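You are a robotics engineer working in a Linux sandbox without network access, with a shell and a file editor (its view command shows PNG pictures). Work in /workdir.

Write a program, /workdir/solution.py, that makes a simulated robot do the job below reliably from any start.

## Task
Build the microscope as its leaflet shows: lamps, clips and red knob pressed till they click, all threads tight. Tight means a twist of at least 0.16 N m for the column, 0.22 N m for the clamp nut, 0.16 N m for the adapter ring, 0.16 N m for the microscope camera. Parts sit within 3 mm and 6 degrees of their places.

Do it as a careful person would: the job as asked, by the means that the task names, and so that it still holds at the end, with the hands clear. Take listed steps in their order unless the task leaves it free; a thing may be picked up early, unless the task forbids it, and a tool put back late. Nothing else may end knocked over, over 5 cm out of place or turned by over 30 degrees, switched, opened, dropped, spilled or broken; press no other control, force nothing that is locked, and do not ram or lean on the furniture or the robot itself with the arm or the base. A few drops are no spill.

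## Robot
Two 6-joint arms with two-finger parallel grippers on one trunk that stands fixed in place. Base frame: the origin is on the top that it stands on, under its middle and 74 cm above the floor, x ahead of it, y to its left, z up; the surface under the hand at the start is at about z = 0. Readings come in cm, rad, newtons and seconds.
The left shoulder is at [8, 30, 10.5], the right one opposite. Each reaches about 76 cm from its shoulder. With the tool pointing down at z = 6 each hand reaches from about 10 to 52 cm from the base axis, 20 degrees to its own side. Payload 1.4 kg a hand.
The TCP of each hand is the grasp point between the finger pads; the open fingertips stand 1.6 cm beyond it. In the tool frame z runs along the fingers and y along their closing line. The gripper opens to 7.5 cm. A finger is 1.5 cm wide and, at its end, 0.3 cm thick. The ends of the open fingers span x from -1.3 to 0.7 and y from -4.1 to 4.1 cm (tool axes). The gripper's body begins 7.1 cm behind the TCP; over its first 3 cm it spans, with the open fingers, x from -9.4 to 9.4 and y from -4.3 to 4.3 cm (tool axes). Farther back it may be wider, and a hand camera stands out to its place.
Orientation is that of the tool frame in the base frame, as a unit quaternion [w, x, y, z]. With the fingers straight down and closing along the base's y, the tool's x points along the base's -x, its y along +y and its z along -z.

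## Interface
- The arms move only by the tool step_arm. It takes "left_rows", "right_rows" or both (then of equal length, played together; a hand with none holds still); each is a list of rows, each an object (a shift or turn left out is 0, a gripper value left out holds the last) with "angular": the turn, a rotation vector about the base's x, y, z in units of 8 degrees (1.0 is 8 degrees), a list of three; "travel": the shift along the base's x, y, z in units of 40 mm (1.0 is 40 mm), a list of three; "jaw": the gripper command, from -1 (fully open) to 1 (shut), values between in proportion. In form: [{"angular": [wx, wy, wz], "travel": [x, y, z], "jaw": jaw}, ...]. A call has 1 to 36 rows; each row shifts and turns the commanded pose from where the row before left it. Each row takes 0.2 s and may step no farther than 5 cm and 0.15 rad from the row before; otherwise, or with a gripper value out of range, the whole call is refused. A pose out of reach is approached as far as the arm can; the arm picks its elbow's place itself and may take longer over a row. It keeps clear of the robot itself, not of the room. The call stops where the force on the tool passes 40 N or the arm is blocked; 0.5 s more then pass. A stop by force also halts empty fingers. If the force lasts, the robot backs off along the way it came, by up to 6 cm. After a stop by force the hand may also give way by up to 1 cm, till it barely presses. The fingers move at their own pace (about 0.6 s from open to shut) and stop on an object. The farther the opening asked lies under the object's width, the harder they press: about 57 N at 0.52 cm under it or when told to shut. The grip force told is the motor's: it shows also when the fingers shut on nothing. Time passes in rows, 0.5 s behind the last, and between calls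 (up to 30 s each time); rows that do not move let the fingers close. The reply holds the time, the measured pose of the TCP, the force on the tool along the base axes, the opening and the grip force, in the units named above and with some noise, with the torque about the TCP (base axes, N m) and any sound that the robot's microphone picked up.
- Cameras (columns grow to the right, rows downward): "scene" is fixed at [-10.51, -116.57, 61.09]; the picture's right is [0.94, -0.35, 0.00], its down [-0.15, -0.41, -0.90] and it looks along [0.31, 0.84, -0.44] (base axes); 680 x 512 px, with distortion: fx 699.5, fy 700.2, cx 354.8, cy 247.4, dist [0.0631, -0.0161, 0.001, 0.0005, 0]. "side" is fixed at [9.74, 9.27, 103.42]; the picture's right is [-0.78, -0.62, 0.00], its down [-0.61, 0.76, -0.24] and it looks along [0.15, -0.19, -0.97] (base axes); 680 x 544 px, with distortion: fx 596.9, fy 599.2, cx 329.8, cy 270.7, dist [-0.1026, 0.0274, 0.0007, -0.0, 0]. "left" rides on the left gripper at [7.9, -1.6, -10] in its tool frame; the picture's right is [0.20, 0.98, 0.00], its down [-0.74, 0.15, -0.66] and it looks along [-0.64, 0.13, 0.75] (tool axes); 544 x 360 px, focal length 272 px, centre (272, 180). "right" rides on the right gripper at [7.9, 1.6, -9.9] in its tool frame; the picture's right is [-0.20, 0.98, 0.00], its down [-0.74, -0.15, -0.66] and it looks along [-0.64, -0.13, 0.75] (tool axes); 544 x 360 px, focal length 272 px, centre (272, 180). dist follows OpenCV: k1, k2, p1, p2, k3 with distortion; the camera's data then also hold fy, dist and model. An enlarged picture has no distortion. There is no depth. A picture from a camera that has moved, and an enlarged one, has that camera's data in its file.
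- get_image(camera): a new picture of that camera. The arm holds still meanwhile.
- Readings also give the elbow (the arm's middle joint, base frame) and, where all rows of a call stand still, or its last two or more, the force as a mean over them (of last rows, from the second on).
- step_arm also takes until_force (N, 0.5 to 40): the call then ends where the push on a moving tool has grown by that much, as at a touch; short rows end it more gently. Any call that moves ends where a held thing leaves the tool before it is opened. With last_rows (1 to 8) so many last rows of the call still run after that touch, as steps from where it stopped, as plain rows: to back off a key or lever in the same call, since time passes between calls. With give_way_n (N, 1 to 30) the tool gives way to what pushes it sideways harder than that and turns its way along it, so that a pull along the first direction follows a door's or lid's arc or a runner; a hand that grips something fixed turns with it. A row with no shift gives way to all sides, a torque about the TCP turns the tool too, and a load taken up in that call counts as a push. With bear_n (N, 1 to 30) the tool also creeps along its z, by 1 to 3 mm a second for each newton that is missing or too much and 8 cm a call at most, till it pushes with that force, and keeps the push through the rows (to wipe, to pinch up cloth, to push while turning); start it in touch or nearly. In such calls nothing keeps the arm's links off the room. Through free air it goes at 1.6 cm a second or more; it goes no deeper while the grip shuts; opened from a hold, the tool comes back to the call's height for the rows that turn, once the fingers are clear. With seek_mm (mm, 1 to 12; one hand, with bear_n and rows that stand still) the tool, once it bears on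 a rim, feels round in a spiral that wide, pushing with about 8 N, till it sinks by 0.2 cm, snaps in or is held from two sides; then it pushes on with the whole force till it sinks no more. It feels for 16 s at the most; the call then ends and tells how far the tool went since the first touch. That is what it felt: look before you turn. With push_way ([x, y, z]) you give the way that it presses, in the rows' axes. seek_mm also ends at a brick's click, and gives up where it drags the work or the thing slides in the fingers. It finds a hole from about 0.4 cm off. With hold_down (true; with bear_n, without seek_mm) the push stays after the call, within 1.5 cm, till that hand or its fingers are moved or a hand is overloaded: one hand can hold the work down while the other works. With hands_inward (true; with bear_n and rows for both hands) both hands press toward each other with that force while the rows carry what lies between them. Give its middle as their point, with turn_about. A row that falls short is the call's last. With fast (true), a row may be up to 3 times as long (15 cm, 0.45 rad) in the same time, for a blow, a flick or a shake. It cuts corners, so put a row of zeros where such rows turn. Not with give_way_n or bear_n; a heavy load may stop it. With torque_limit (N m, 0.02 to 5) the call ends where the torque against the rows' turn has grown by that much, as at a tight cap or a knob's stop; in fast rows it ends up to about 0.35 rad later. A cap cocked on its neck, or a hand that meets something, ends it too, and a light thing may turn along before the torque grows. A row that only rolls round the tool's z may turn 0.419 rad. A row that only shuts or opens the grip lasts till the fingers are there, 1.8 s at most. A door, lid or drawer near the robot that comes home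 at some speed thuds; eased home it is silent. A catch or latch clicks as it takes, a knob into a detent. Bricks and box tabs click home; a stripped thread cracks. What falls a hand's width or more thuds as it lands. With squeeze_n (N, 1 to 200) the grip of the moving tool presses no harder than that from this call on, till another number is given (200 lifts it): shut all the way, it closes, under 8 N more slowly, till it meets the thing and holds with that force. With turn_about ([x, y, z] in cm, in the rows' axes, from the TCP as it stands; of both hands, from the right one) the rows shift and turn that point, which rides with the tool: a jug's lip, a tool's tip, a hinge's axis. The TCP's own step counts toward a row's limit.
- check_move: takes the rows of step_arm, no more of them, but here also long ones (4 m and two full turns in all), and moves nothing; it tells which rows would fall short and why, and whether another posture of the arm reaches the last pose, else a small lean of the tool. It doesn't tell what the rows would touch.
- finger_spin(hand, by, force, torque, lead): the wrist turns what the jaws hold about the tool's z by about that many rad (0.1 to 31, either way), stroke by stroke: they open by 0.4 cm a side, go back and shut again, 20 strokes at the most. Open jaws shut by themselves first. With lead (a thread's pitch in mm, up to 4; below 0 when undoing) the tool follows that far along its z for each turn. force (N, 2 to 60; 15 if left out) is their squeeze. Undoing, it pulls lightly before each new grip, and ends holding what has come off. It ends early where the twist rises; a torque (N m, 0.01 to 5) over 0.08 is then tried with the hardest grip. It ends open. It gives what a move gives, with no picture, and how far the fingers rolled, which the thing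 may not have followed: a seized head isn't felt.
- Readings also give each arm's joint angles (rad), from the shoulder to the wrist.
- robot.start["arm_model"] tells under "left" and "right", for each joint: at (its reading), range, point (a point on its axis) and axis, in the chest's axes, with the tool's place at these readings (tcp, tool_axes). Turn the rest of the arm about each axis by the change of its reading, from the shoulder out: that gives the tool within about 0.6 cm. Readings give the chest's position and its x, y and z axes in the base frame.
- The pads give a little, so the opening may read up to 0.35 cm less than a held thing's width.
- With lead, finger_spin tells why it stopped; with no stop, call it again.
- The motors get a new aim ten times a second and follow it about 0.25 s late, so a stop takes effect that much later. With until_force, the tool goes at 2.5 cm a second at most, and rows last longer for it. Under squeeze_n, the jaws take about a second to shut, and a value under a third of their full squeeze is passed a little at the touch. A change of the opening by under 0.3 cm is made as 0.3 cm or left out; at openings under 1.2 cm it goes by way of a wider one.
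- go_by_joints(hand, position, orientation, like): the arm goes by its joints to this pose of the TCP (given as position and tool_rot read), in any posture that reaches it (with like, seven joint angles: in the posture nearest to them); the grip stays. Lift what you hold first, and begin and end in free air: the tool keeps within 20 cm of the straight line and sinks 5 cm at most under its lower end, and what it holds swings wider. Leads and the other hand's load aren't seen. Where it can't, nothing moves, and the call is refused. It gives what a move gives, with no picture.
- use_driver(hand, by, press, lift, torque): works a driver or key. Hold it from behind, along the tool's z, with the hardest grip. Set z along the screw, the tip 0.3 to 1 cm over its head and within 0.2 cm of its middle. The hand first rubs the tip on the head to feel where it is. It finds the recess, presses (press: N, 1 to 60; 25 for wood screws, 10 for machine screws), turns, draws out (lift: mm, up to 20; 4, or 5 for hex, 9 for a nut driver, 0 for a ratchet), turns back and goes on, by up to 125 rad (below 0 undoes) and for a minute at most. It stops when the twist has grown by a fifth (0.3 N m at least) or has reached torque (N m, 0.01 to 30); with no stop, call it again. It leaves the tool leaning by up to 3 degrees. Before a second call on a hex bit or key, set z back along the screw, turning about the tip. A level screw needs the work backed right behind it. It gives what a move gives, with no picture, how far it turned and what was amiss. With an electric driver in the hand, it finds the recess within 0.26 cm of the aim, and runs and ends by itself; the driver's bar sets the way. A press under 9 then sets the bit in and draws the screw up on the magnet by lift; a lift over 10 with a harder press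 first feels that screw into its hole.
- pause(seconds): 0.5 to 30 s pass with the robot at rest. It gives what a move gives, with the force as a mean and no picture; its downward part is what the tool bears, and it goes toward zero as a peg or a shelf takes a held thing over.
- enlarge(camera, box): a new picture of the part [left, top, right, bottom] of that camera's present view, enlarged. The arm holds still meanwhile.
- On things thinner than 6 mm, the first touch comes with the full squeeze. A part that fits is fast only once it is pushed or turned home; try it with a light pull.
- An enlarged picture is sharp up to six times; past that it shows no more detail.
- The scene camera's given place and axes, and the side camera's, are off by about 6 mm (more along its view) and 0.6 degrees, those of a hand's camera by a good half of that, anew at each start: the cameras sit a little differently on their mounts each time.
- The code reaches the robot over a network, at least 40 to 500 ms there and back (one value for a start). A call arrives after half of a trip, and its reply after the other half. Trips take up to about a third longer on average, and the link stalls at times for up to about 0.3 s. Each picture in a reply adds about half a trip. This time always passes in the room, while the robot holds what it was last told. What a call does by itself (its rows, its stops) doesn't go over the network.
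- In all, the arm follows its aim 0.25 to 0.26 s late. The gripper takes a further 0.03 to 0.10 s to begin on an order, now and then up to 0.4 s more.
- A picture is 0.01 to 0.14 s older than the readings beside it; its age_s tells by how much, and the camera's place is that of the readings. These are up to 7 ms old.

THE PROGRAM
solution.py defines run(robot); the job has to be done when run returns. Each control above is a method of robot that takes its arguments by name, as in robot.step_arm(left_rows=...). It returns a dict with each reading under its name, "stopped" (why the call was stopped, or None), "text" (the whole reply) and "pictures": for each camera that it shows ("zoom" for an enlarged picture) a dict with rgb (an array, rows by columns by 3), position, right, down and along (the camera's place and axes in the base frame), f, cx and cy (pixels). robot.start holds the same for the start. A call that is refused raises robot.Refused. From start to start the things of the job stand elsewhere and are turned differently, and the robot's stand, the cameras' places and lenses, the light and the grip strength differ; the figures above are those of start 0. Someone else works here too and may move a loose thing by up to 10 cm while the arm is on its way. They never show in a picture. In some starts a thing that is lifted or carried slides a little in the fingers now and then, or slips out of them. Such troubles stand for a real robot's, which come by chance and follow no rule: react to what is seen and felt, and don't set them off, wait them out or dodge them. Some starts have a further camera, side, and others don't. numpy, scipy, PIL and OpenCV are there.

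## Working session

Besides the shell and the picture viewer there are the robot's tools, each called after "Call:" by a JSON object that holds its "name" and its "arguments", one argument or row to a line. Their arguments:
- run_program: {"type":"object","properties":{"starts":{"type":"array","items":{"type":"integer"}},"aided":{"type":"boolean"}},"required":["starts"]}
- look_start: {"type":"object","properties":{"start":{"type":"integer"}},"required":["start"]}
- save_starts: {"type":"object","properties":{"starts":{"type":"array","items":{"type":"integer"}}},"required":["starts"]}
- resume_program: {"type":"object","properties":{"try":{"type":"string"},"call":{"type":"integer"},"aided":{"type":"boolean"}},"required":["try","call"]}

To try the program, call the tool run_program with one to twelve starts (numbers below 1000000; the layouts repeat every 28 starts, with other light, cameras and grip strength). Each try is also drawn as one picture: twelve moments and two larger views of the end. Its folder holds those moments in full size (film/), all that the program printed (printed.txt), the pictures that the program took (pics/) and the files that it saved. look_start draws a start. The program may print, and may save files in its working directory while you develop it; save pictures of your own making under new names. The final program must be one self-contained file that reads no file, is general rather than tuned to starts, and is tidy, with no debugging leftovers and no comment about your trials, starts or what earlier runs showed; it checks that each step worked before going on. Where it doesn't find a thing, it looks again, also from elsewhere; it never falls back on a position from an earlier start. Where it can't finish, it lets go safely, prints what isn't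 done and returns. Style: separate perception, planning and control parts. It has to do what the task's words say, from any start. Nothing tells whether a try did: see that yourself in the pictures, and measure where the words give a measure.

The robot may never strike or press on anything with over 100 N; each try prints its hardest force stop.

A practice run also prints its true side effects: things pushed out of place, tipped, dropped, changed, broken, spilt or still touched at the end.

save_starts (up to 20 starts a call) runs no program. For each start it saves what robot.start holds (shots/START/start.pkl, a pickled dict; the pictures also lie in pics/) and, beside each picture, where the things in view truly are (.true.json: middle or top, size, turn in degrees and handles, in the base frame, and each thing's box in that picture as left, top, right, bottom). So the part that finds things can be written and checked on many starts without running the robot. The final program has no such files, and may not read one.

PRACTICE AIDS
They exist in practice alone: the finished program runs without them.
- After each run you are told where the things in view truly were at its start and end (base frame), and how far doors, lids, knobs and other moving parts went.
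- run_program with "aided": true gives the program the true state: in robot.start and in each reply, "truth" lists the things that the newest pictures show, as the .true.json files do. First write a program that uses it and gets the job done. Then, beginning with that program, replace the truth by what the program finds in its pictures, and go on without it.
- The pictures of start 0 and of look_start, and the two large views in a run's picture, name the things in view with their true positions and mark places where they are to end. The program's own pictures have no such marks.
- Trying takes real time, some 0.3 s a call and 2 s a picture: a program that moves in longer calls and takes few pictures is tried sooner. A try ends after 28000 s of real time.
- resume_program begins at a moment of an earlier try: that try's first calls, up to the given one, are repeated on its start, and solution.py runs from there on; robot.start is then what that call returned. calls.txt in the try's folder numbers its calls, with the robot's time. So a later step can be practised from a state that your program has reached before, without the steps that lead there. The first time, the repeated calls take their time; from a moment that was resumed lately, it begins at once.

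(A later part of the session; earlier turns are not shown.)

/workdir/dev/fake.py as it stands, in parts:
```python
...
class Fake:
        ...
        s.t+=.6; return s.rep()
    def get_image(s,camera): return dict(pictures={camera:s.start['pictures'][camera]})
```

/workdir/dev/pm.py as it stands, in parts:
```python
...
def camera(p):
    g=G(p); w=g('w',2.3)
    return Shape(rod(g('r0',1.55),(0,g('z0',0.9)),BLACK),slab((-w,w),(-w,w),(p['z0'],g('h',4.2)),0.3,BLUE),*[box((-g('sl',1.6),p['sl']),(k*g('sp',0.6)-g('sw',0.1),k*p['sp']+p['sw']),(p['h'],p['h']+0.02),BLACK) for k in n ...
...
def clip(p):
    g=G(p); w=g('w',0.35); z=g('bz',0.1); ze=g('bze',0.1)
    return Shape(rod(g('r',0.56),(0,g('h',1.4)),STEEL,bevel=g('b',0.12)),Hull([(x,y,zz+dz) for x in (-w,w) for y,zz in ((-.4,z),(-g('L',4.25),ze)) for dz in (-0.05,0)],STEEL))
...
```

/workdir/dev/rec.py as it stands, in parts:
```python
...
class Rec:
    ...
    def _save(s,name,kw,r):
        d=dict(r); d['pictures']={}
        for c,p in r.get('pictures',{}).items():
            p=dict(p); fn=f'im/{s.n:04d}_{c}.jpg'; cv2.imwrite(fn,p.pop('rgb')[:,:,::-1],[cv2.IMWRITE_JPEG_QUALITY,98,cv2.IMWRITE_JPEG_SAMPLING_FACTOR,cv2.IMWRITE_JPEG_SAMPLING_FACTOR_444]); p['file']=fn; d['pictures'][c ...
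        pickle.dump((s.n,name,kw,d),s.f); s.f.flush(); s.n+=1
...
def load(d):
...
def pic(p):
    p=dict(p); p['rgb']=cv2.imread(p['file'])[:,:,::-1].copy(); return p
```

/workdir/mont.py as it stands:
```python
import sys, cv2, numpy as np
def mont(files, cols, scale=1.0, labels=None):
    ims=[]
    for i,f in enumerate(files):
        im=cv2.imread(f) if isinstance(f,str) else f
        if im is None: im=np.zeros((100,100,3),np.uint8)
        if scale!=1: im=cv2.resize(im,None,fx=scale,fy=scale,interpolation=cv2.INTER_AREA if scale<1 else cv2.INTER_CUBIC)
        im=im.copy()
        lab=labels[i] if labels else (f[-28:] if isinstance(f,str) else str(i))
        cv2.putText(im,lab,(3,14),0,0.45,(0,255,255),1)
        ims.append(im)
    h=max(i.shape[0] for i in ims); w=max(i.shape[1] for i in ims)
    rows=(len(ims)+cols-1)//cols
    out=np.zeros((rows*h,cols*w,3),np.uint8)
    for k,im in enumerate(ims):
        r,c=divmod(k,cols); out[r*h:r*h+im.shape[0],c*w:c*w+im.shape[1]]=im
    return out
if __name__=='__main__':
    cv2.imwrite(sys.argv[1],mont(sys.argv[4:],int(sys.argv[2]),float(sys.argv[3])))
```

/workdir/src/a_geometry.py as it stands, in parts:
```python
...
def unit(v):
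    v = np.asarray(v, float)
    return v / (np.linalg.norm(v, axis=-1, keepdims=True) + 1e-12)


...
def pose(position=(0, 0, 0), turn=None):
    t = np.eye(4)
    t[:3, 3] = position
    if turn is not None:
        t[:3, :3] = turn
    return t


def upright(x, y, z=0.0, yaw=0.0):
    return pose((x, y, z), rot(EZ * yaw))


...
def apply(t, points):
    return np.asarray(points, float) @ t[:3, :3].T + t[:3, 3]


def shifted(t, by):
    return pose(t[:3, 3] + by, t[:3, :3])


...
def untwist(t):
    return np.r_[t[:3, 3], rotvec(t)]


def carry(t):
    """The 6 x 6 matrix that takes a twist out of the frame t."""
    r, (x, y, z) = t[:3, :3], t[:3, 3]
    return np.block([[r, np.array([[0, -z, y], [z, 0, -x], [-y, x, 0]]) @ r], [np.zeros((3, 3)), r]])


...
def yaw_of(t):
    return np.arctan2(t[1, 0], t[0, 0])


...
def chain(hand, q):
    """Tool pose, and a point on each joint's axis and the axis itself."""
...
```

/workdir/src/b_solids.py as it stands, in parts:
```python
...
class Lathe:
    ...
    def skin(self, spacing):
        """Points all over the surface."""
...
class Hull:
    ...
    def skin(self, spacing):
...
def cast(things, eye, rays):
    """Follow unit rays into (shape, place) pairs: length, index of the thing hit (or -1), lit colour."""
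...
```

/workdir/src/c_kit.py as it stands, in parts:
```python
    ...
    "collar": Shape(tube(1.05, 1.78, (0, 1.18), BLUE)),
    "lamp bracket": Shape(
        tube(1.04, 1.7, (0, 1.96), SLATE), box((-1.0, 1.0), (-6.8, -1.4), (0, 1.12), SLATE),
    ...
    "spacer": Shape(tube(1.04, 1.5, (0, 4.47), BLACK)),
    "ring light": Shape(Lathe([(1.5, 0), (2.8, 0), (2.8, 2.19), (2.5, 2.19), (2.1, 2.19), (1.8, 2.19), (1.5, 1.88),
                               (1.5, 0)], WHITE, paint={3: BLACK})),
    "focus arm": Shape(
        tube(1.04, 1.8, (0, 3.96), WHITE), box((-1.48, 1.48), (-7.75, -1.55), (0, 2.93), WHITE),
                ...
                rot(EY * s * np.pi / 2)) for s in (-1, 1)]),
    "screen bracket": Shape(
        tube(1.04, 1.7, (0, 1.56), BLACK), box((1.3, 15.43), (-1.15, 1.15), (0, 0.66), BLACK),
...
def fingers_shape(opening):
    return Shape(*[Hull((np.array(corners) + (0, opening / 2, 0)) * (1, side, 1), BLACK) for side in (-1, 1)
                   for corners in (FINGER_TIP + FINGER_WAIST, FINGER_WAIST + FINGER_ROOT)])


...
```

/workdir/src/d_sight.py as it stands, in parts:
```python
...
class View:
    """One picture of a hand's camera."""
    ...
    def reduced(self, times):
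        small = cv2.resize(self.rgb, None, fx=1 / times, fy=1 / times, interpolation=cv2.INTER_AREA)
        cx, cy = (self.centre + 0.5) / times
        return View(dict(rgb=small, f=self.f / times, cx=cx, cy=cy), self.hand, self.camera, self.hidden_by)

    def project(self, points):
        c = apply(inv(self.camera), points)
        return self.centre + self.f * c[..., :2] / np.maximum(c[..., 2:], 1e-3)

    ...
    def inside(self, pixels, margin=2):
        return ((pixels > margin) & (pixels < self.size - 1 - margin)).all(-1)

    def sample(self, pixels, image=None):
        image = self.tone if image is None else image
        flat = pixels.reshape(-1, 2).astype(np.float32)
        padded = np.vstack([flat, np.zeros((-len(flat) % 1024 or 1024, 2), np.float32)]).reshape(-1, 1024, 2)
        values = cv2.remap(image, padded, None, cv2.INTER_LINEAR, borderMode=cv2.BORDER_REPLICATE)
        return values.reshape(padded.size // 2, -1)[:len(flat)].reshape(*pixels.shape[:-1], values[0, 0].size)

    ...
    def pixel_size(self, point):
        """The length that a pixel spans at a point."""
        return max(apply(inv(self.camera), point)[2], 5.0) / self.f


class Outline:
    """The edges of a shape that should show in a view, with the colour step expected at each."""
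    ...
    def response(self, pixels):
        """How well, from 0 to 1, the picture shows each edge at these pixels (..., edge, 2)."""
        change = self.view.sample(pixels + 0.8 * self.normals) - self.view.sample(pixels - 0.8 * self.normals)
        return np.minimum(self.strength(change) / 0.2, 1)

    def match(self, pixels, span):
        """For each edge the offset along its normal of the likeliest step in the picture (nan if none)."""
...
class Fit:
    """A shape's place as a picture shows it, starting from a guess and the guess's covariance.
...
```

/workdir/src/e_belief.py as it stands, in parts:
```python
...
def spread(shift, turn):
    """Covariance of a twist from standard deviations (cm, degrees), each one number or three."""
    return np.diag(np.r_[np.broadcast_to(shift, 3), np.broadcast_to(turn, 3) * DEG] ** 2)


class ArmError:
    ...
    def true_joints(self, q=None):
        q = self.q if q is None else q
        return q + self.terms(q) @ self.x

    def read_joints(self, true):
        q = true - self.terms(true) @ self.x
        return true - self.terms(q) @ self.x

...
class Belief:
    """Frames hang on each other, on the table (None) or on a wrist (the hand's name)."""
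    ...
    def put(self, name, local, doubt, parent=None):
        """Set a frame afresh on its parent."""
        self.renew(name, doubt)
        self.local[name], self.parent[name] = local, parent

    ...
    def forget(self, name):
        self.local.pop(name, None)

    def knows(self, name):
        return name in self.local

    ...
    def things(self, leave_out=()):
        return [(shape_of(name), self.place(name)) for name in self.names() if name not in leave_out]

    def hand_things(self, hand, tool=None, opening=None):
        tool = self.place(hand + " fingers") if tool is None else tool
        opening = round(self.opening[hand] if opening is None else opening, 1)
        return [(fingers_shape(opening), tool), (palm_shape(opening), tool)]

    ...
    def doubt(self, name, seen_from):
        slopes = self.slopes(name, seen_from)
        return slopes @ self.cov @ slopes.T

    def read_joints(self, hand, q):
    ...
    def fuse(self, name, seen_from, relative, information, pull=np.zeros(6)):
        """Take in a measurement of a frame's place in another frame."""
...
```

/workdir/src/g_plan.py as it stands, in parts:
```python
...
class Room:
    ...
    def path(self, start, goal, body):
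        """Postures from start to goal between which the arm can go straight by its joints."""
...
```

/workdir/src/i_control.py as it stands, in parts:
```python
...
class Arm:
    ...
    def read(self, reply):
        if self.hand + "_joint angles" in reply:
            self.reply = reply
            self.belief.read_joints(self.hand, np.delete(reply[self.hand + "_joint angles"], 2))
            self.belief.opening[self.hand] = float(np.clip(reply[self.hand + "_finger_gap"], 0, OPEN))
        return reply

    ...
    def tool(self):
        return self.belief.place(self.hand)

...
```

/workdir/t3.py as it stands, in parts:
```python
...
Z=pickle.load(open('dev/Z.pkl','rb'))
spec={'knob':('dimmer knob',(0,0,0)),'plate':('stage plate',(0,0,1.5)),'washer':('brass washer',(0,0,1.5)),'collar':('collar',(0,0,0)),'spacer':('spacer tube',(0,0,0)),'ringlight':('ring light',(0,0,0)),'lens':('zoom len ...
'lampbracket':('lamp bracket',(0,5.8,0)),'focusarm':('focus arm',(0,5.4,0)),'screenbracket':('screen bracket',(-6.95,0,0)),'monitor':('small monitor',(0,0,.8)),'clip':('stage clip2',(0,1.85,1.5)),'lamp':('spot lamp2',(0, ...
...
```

View /workdir/v/a.png

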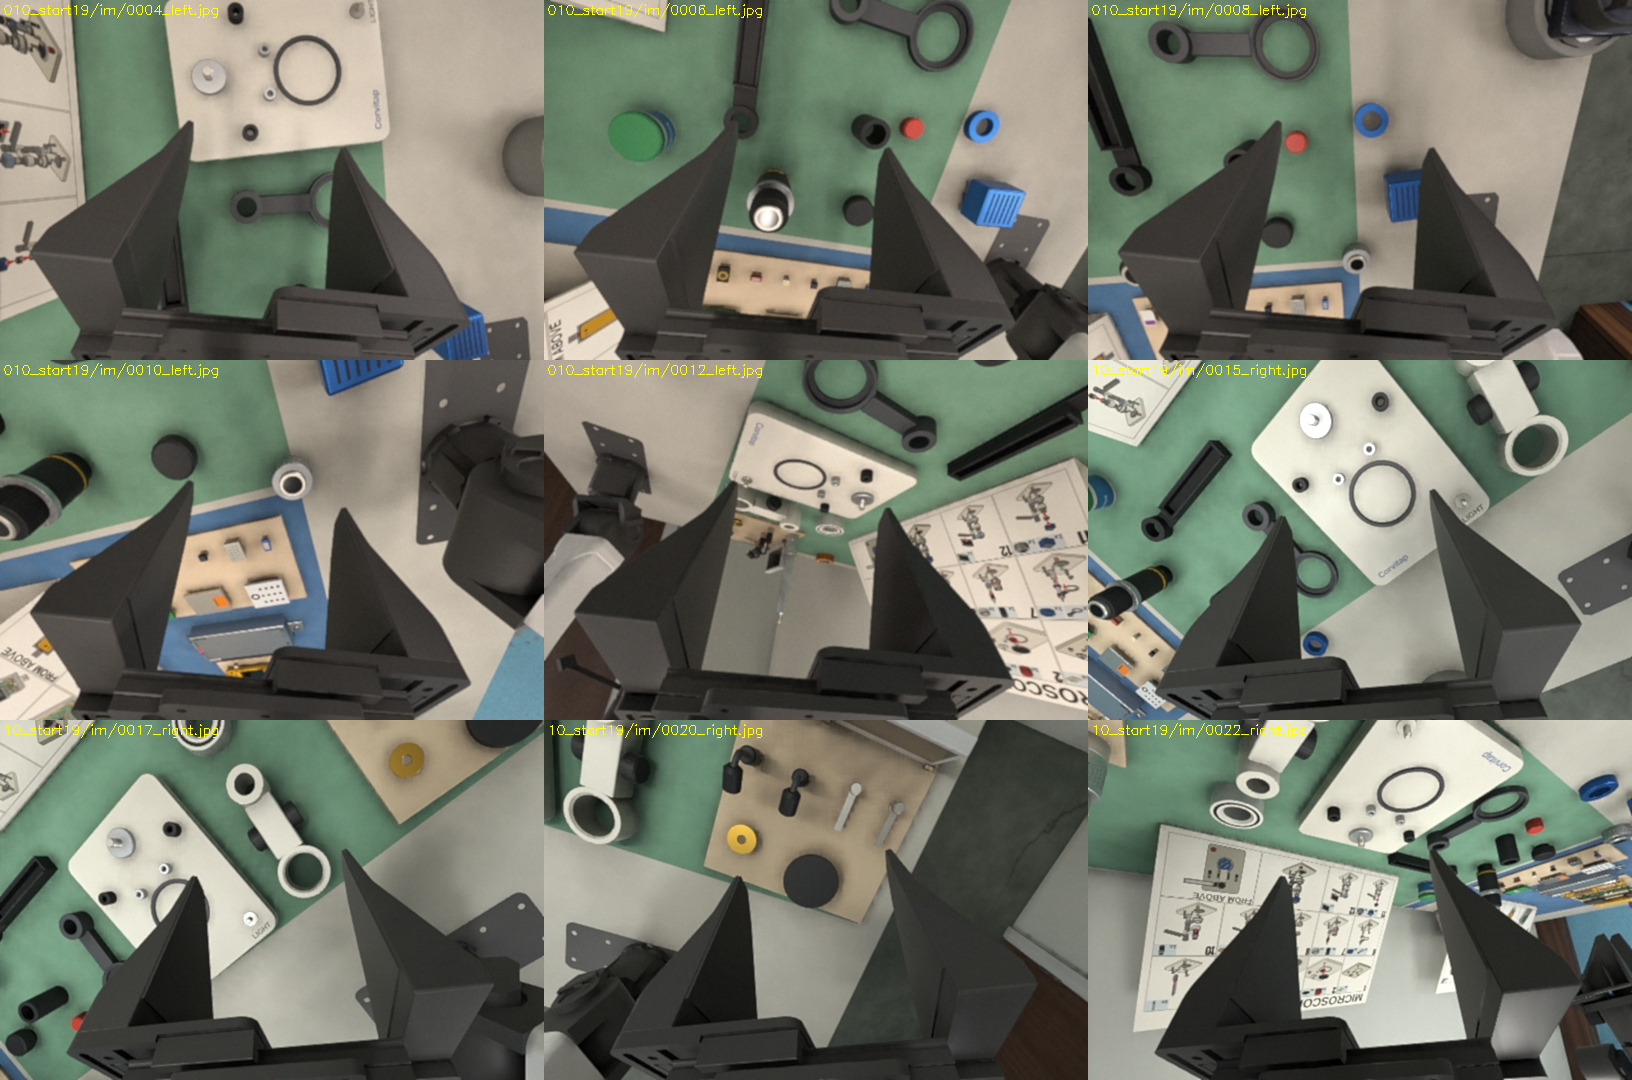

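```bash
cd /workdir; cat > src/f_find.py <<'E'
from e_belief import *

# =====================================================================================
# Perception, part 3: searching a picture for a thing whose place is not known.
# =====================================================================================

WORK_AREA = ((9.0, 53.0), (-58.0, 37.0))


class Paint:
    """Spots on a shape and round it, with the colour that the shape has there."""

    def __init__(self, view, shape, place, around=(), most=14):
        eye, middle = view.camera[:3, 3], apply(place, shape.middle)
        corners = view.project(apply(place, shape.skin(1.0)))
        low, high = corners.min(0), corners.max(0)
        step = np.sqrt(np.prod(high - low)) / 36
        grid = np.stack(np.meshgrid(*[np.arange(a - 6 * step, b + 6 * step, step) for a, b in zip(low, high)]), -1)
        rays = view.rays(grid.reshape(-1, 2))
        length, which, colour = cast([(shape, place), *around], eye, rays)
        tone = np.log(colour + 25).astype(np.float32)
        picture, own, near = tone.reshape(*grid.shape[:2], 3), (which == 0).reshape(grid.shape[:2]), np.ones((3, 3), np.uint8)
        even = (cv2.dilate(picture, near) - cv2.erode(picture, near)).max(2) < 0.3
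        inner = np.flatnonzero(cv2.erode(np.uint8(own), near) & even)
        apart = cv2.distanceTransform(np.uint8(~own), cv2.DIST_L2, 3).ravel()
        outer = np.flatnonzero((apart > 2.5) & (apart < 4.5) & (which < 0))
        hue = np.round((tone[inner, 0] - tone[inner, 2]) / 0.8) + 5 * (colour[inner].max(1) < 90)
        groups = sorted([inner[hue == h] for h in np.unique(hue)], key=len, reverse=True)
        groups = [g for g in groups if len(g) > 0.03 * len(inner)]
        random = np.random.default_rng(0)
        groups = [random.permutation(g)[:most if i == 0 else most // 3] for i, g in enumerate(groups)]
        groups.append(random.permutation(outer)[:most // 2])
        spots = np.concatenate(groups)
        depth = np.where(which[spots] == 0, length[spots], np.linalg.norm(middle - eye))
        self.points = apply(inv(place), eye + depth[:, None] * rays[spots])
        self.group = np.repeat(np.arange(len(groups)), [len(g) for g in groups])
        self.tone, self.around = tone[spots], self.group == len(groups) - 1
        self.tone[self.around] = np.median(tone[groups[0]], axis=0)

    def agreement(self, view, pixels, free):
        """How well, from 0 to 1, the picture has these colours at the pixels (..., spot, 2) that are free."""
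        miss = view.sample(pixels) - self.tone
        light = miss.mean(-1)
        hue = ((miss - light[..., None]) ** 2).sum(-1) / (0.17 + 0.3 * self.tone.std(1)) ** 2
        like = np.exp(-0.5 * (hue + (np.maximum(np.abs(light + 0.05) - 0.3, 0) / 0.2) ** 2))
        shares = [((like * free)[..., self.group == g].sum(-1) + 0.25) / (free[..., self.group == g].sum(-1) + 0.5)
                  for g in range(self.group.max() + 1)]
        merit = shares[0] * (1 - 0.5 * shares[-1])
        for share in shares[1:-1] if self.around.any() else ():
            merit = merit * (0.5 + 0.5 * share)
        return merit


def free_map(view, things):
    """A coarse picture that is 1 where no thing is in the way."""
    grid = np.stack(np.meshgrid(*[np.arange(2, n, 4) for n in view.size]), -1)
    free = cast(things, view.camera[:3, 3], view.rays(grid.reshape(-1, 2)))[1] < 0
    return cv2.erode(np.uint8(free.reshape(grid.shape[:2])), np.ones((2, 2)))


def is_free(view, free, pixels):
    cells = np.clip((pixels + 0.5) * free.shape[::-1] / view.size, 0, np.subtract(free.shape[::-1], 1)).astype(int)
    return view.inside(pixels, 1) & (free[cells[..., 1], cells[..., 0]] > 0)


def scan(view, shape, rests, area, free, most=3):
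    """The likeliest places of a shape in a view; rests are the poses that it may have over a point of the table."""
    eye = view.camera[:3, 3]
    step = max(0.1 * shape.reach, 0.18)
    spots = np.stack(np.meshgrid(*[np.arange(*span, step) for span in area], [0.0]), -1).reshape(-1, 3)
    lifted = spots + EZ * apply(rests[0], shape.middle)[2]
    spots = spots[is_free(view, free, view.project(lifted)) & (unit(eye - lifted)[:, 2] > 0.35)]
    if not len(spots):
        return []
    centre = spots[np.linalg.norm(spots - np.median(spots, axis=0), axis=1).argmin()]
    small = view.reduced(int(np.clip(0.9 * step / view.pixel_size(centre), 1, 6)))
    rests = [shifted(rest, -apply(rest, shape.middle) * (1, 1, 0)) for rest in rests]
    hopes = []
    for index, rest in enumerate(rests):
        if index % 6 == 0:
            paint = Paint(view, shape, shifted(rests[min(index + 3, len(rests) - 1)], centre))
        pixels = small.project(apply(rest, paint.points) + spots[:, None])
        shown = is_free(small, free, pixels)
        merit = paint.agreement(small, pixels, shown) * np.minimum(shown.mean(1) / 0.7, 1) ** 2
        hopes += [(merit[i], index, spots[i]) for i in np.argsort(-merit)[:600] if merit[i] > 0.15]
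    bunches = {}
    for merit, index, spot in sorted(hopes, key=lambda hope: -hope[0])[:1200]:
        bunches.setdefault((index // 6, *np.round(spot[:2] / 7)), []).append((merit, shifted(rests[index], spot)))
    peaks = []
    for bunch in list(bunches.values())[:12]:
        outline = Outline(small, shape, bunch[0][1], most=80)
        if len(outline.points) >= 12:
            pixels = small.project(np.array([apply(place, outline.points) for _, place in bunch]))
            merits = outline.response(pixels).mean(1) * np.sqrt([merit for merit, _ in bunch])
            peaks.append((merits.max(), bunch[merits.argmax()][1]))
    best = []
    for merit, place in sorted(peaks, key=lambda peak: -peak[0]):
        if all(gap(place, other)[0] > 1.0 or gap(place, other)[1] > 0.4 for _, other in best):
            best.append((merit, place))
    return [place for merit, place in best[:most] if merit > 0.6 * best[0][0]]


def in_plane(place, shift, yaw, height=0.02, tilt=0.15):
    """Covariance of a thing that stands on something level."""
    turn = carry(pose(turn=place[:3, :3].T))
    return turn @ spread((shift, shift, height), (tilt, tilt, yaw)) @ turn.T


def likeness(fit, shape, around=()):
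    """How much, from 0 to 1, a fit looks like the thing itself."""
    if fit.count < 20:
        return 0.0
    view, paint = fit.view, Paint(fit.view, shape, fit.place, [*around, *fit.view.hidden_by], 45)
    pixels = view.project(apply(fit.place, paint.points))
    return fit.share * np.sqrt(paint.agreement(view, pixels, view.inside(pixels)))
E
cat > t2.py <<'E'
import sys,time,pickle,json,glob; sys.path[:0]=['dev','src']
from rec import *
from f_find import *
from mont import mont
np.set_printoptions(suppress=True,precision=2,linewidth=200)
NAMES={'base':'microscope base','knob':'dimmer knob','spacer':'spacer tube','lens':'zoom lens'}
def truth(n):
    T={}
    for f in glob.glob(f'shots/{n}/pics/*.true.json'):
        for t in json.load(open(f))['things']: T[t['name']]=t
    return T
def draw(v,things,scale=1):
    im=cv2.resize(v.rgb[:,:,::-1].copy(),None,fx=scale,fy=scale,interpolation=cv2.INTER_CUBIC)
    for i,(sh,pl) in enumerate(things):
        o=Outline(v,sh,pl,[t for j,t in enumerate(things) if j!=i],most=600)
        if not len(o.points): continue
        px=v.project(apply(pl,o.points)); d=o.match(px,2)
        for p,e in zip(px,d): cv2.circle(im,tuple((((p+.5)*scale-.5)*16).round().astype(int).tolist()),12,(0,255,0) if abs(e)<1 else (255,0,255),-1,cv2.LINE_AA,4)
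    return im
def yaws(mid,wide,shape): 
    return [upright(0,0,0,(mid+a)*DEG) for a in np.arange(-wide,wide+.1,6)] if wide else [upright(0,0,0,mid*DEG)]
def take(b,name,v,shape,seen,**kw):
    v.camera=b.place(seen); f=Fit(v,shape,b.place(name),b.doubt(name,seen),**kw)
    ok=f.share>0.6 and f.surprise<6
    if ok: b.fuse(name,seen,inv(v.camera)@f.place,f.information,f.pull)
    v.camera=b.place(seen); return f
def main(d):
    L=load(d); b=Belief(); views=[]; n=int(d.split('start')[1]); T=truth(n); t0=time.time()
    for e in L:
        for h in SIDE:
            if h+'_joint angles' in e[3]: b.read_joints(h,np.delete(e[3][h+'_joint angles'],2))
        if e[1]!='get_image': continue
        h=e[2]['camera']; eye=h+' eye'; v=View(pic(e[3]['pictures'][h]),h,b.place(eye),b.hand_things(h)[1:])
        f=take(b,h+' fingers',v,fingers_shape(7.5),eye,rim_only=True); v.hidden_by=b.hand_things(h); v.q=b.errors[h].q; v.play=b.errors[h].side_of_play
        s=f'{h} fing {f.share:.2f} {f.surprise:.1f}'
        for name,area in (('base',((22,45),(-24,2))),('tray',((22,48),(-55,-30)))):
            sh=SHAPES[name]
            if not b.knows(name) and (name=='base' or h=='right'):
                c=scan(v,sh,yaws(-90,24,sh),area,free_map(v,v.hidden_by)); fs=[]
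                for pl in c:
                    b.put(name,pl,in_plane(pl,1.5,4)); dbt=b.doubt(name,eye); f=Fit(v,sh,pl,dbt); fs.append((likeness(f,sh),pl)); b.forget(name)
                s+=f' scan {name} {np.array([a for a,_ in fs])}'
                if fs and max(a for a,_ in fs)>0.5:
                    pl=max(fs,key=lambda a:a[0])[1]; b.put(name,pl,in_plane(pl,4,6))
            if b.knows(name):
                f=take(b,name,v,sh,eye); s+=f' | {name} {f.count} {f.share:.2f} {f.surprise:.1f}'
        print(s); views.append(v)
    print('t',time.time()-t0,b.place('base')[:3,3],yaw_of(b.place('base'))/DEG,T['microscope base']['centre'],T['microscope base']['yaw'])
    for h in SIDE: print(b.errors[h].x/DEG,untwist(inv(CAMERA_MOUNT[h])@b.local[h+' eye'])*[1,1,1,57,57,57])
    for v in views:
        er=b.errors[v.hand]; er.side_of_play=v.play; er.x[-6:]=0; tool=chain(v.hand,er.true_joints(v.q))[0]; v.camera=tool@b.local[v.hand+' eye']; v.hidden_by=b.hand_things(v.hand,tool)
    for name,mid,wide in (('focus arm',-90,24),('lamp bracket',-90,24),('screen bracket',-90,30),('ring light',0,0),('lens',0,0),('camera',0,42),('collar',0,0),('knob',0,0),('spacer',0,0),('nut',0,0),('adapter',0,0)):
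        sh=SHAPES[name]; fs=[]; t0=time.time()
        for i,v in enumerate(views):
            for pl in scan(v,sh,yaws(mid,wide,sh),WORK_AREA,free_map(v,v.hidden_by+b.things())):
                f=Fit(v,sh,pl,in_plane(pl,0.3,4,0.15,0.5),b.things()); fs.append((likeness(f,sh,b.things()),i,f))
        fs.sort(key=lambda a:-a[0]); pl=fs[0][2].place; b.put(name,upright(*pl[:2,3],0,yaw_of(pl)),in_plane(pl,.4,3))
        t=T.get(NAMES.get(name,name)); print(name,'%.1fs'%(time.time()-t0),t and t['centre'][:2],' '.join('%.2f@%d(%.1f,%.1f)'%(a,i,*f.place[:2,3]) for a,i,f in fs[:6]))
    cv2.imwrite('v/a.png',mont([draw(v,b.things()) for v in views],3))
if __name__=='__main__': main(sys.argv[1])
E
python t2.py runs/010_start19
```

```text
left fing 0.93 2.1 scan base [0.79 0.76 0.41] | base 300 0.92 0.9
left fing 0.90 0.3 | base 0 0.00 0.0
left fing 0.89 0.4 | base 0 0.00 0.0
left fing 0.97 0.6 | base 0 0.00 0.0
left fing 0.86 0.7 | base 300 0.83 1.7
right fing 0.89 1.2 | base 300 0.90 2.7 scan tray [0.14 0.07 0.07]
right fing 0.94 0.5 | base 300 0.90 1.7 scan tray [0.11 0.09 0.08]
right fing 0.72 0.5 | base 0 0.00 0.0 scan tray [0.41 0.2  0.16]
right fing 0.88 0.6 | base 300 0.88 1.6 scan tray [0.15 0.12 0.12]
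t 2.4817981719970703 [ 33.16 -10.32  -0.  ] -86.63788747504378 [31.8, -10.8, 2.0] -88.0
[-2.08 -0.   -0.53  0.41 -1.26  1.31  0.05 -0.02  0.04  0.05  0.01 -0.   -0.02  0.   -0.    0.    0.   -0.   -0.  ] [ 0.23  0.3   0.   -0.06 -0.22  0.12]
[ 1.25 -0.03 -0.49 -3.28  1.94 -0.18 -0.02 -0.01  0.14  0.11 -0.01 -0.   -0.   -0.01  0.01  0.    0.01  0.01  0.01] [ 0.15  0.05 -0.29  0.09  0.05 -0.02]
focus arm 1.8s [28.6, -25.0] 0.87@6(35.6,-25.0) 0.85@5(35.5,-25.0) 0.69@7(35.5,-25.4) 0.62@4(35.7,-25.1) 0.36@4(36.1,-23.3) 0.35@6(36.2,-24.8)
lamp bracket 1.6s [31.0, 2.8] 0.91@8(37.8,3.3) 0.80@6(37.8,3.2) 0.79@6(37.8,3.2) 0.76@4(37.9,3.1) 0.71@1(37.4,3.4) 0.40@8(38.6,3.8)
screen bracket 1.8s [44.9, 8.7] 0.91@5(45.7,16.4) 0.91@5(45.7,16.3) 0.89@8(46.1,17.1) 0.84@2(45.6,16.3) 0.74@2(45.4,16.2) 0.71@4(46.1,15.5)
ring light 1.0s [42.5, -25.6] 0.69@6(44.2,-25.0) 0.67@8(44.3,-25.0) 0.51@4(44.1,-25.0) 0.50@4(43.7,-24.3) 0.26@8(45.4,-24.7) 0.19@7(44.1,-53.4)
lens 0.9s [40.3, 21.6] 0.80@3(40.6,22.2) 0.79@5(41.2,22.8) 0.27@5(41.6,24.8) 0.25@4(9.9,-18.0) 0.22@4(10.2,-17.4) 0.14@7(9.8,-30.9)
camera 2.7s None 0.35@1(15.2,19.4) 0.27@2(15.6,18.3) 0.26@2(15.5,18.0) 0.25@2(14.9,17.9) 0.25@8(17.7,8.5) 0.21@8(17.2,8.9)
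collar 1.1s [18.6, 10.4] 0.85@1(18.9,10.9) 0.84@2(19.3,10.7) 0.84@8(19.4,10.8) 0.23@5(53.7,19.4) 0.21@6(28.8,30.5) 0.13@5(46.2,29.5)
knob 1.0s [26.7, 12.3] 0.86@1(27.1,13.0) 0.81@8(27.6,12.9) 0.78@2(27.4,12.8) 0.24@7(27.6,-39.1) 0.16@6(28.6,-38.2) 0.14@7(28.3,-38.3)
spacer 0.9s [31.7, 13.4] 0.87@6(32.6,14.2) 0.85@8(32.6,14.2) 0.83@1(32.1,14.2) 0.40@0(38.0,2.7) 0.38@6(30.8,22.9) 0.33@1(31.2,22.8)
nut 1.2s None 0.92@6(30.7,23.5) 0.83@3(30.2,23.4) 0.78@2(30.3,22.8) 0.68@1(30.3,23.7) 0.38@8(30.2,21.7) 0.27@7(27.1,-48.1)
adapter 1.4s None 0.72@3(20.9,28.1) 0.29@8(20.1,20.5) 0.27@5(45.9,28.9) 0.26@4(11.1,-32.8) 0.24@7(33.7,-36.1) 0.23@4(9.2,-23.0)
```

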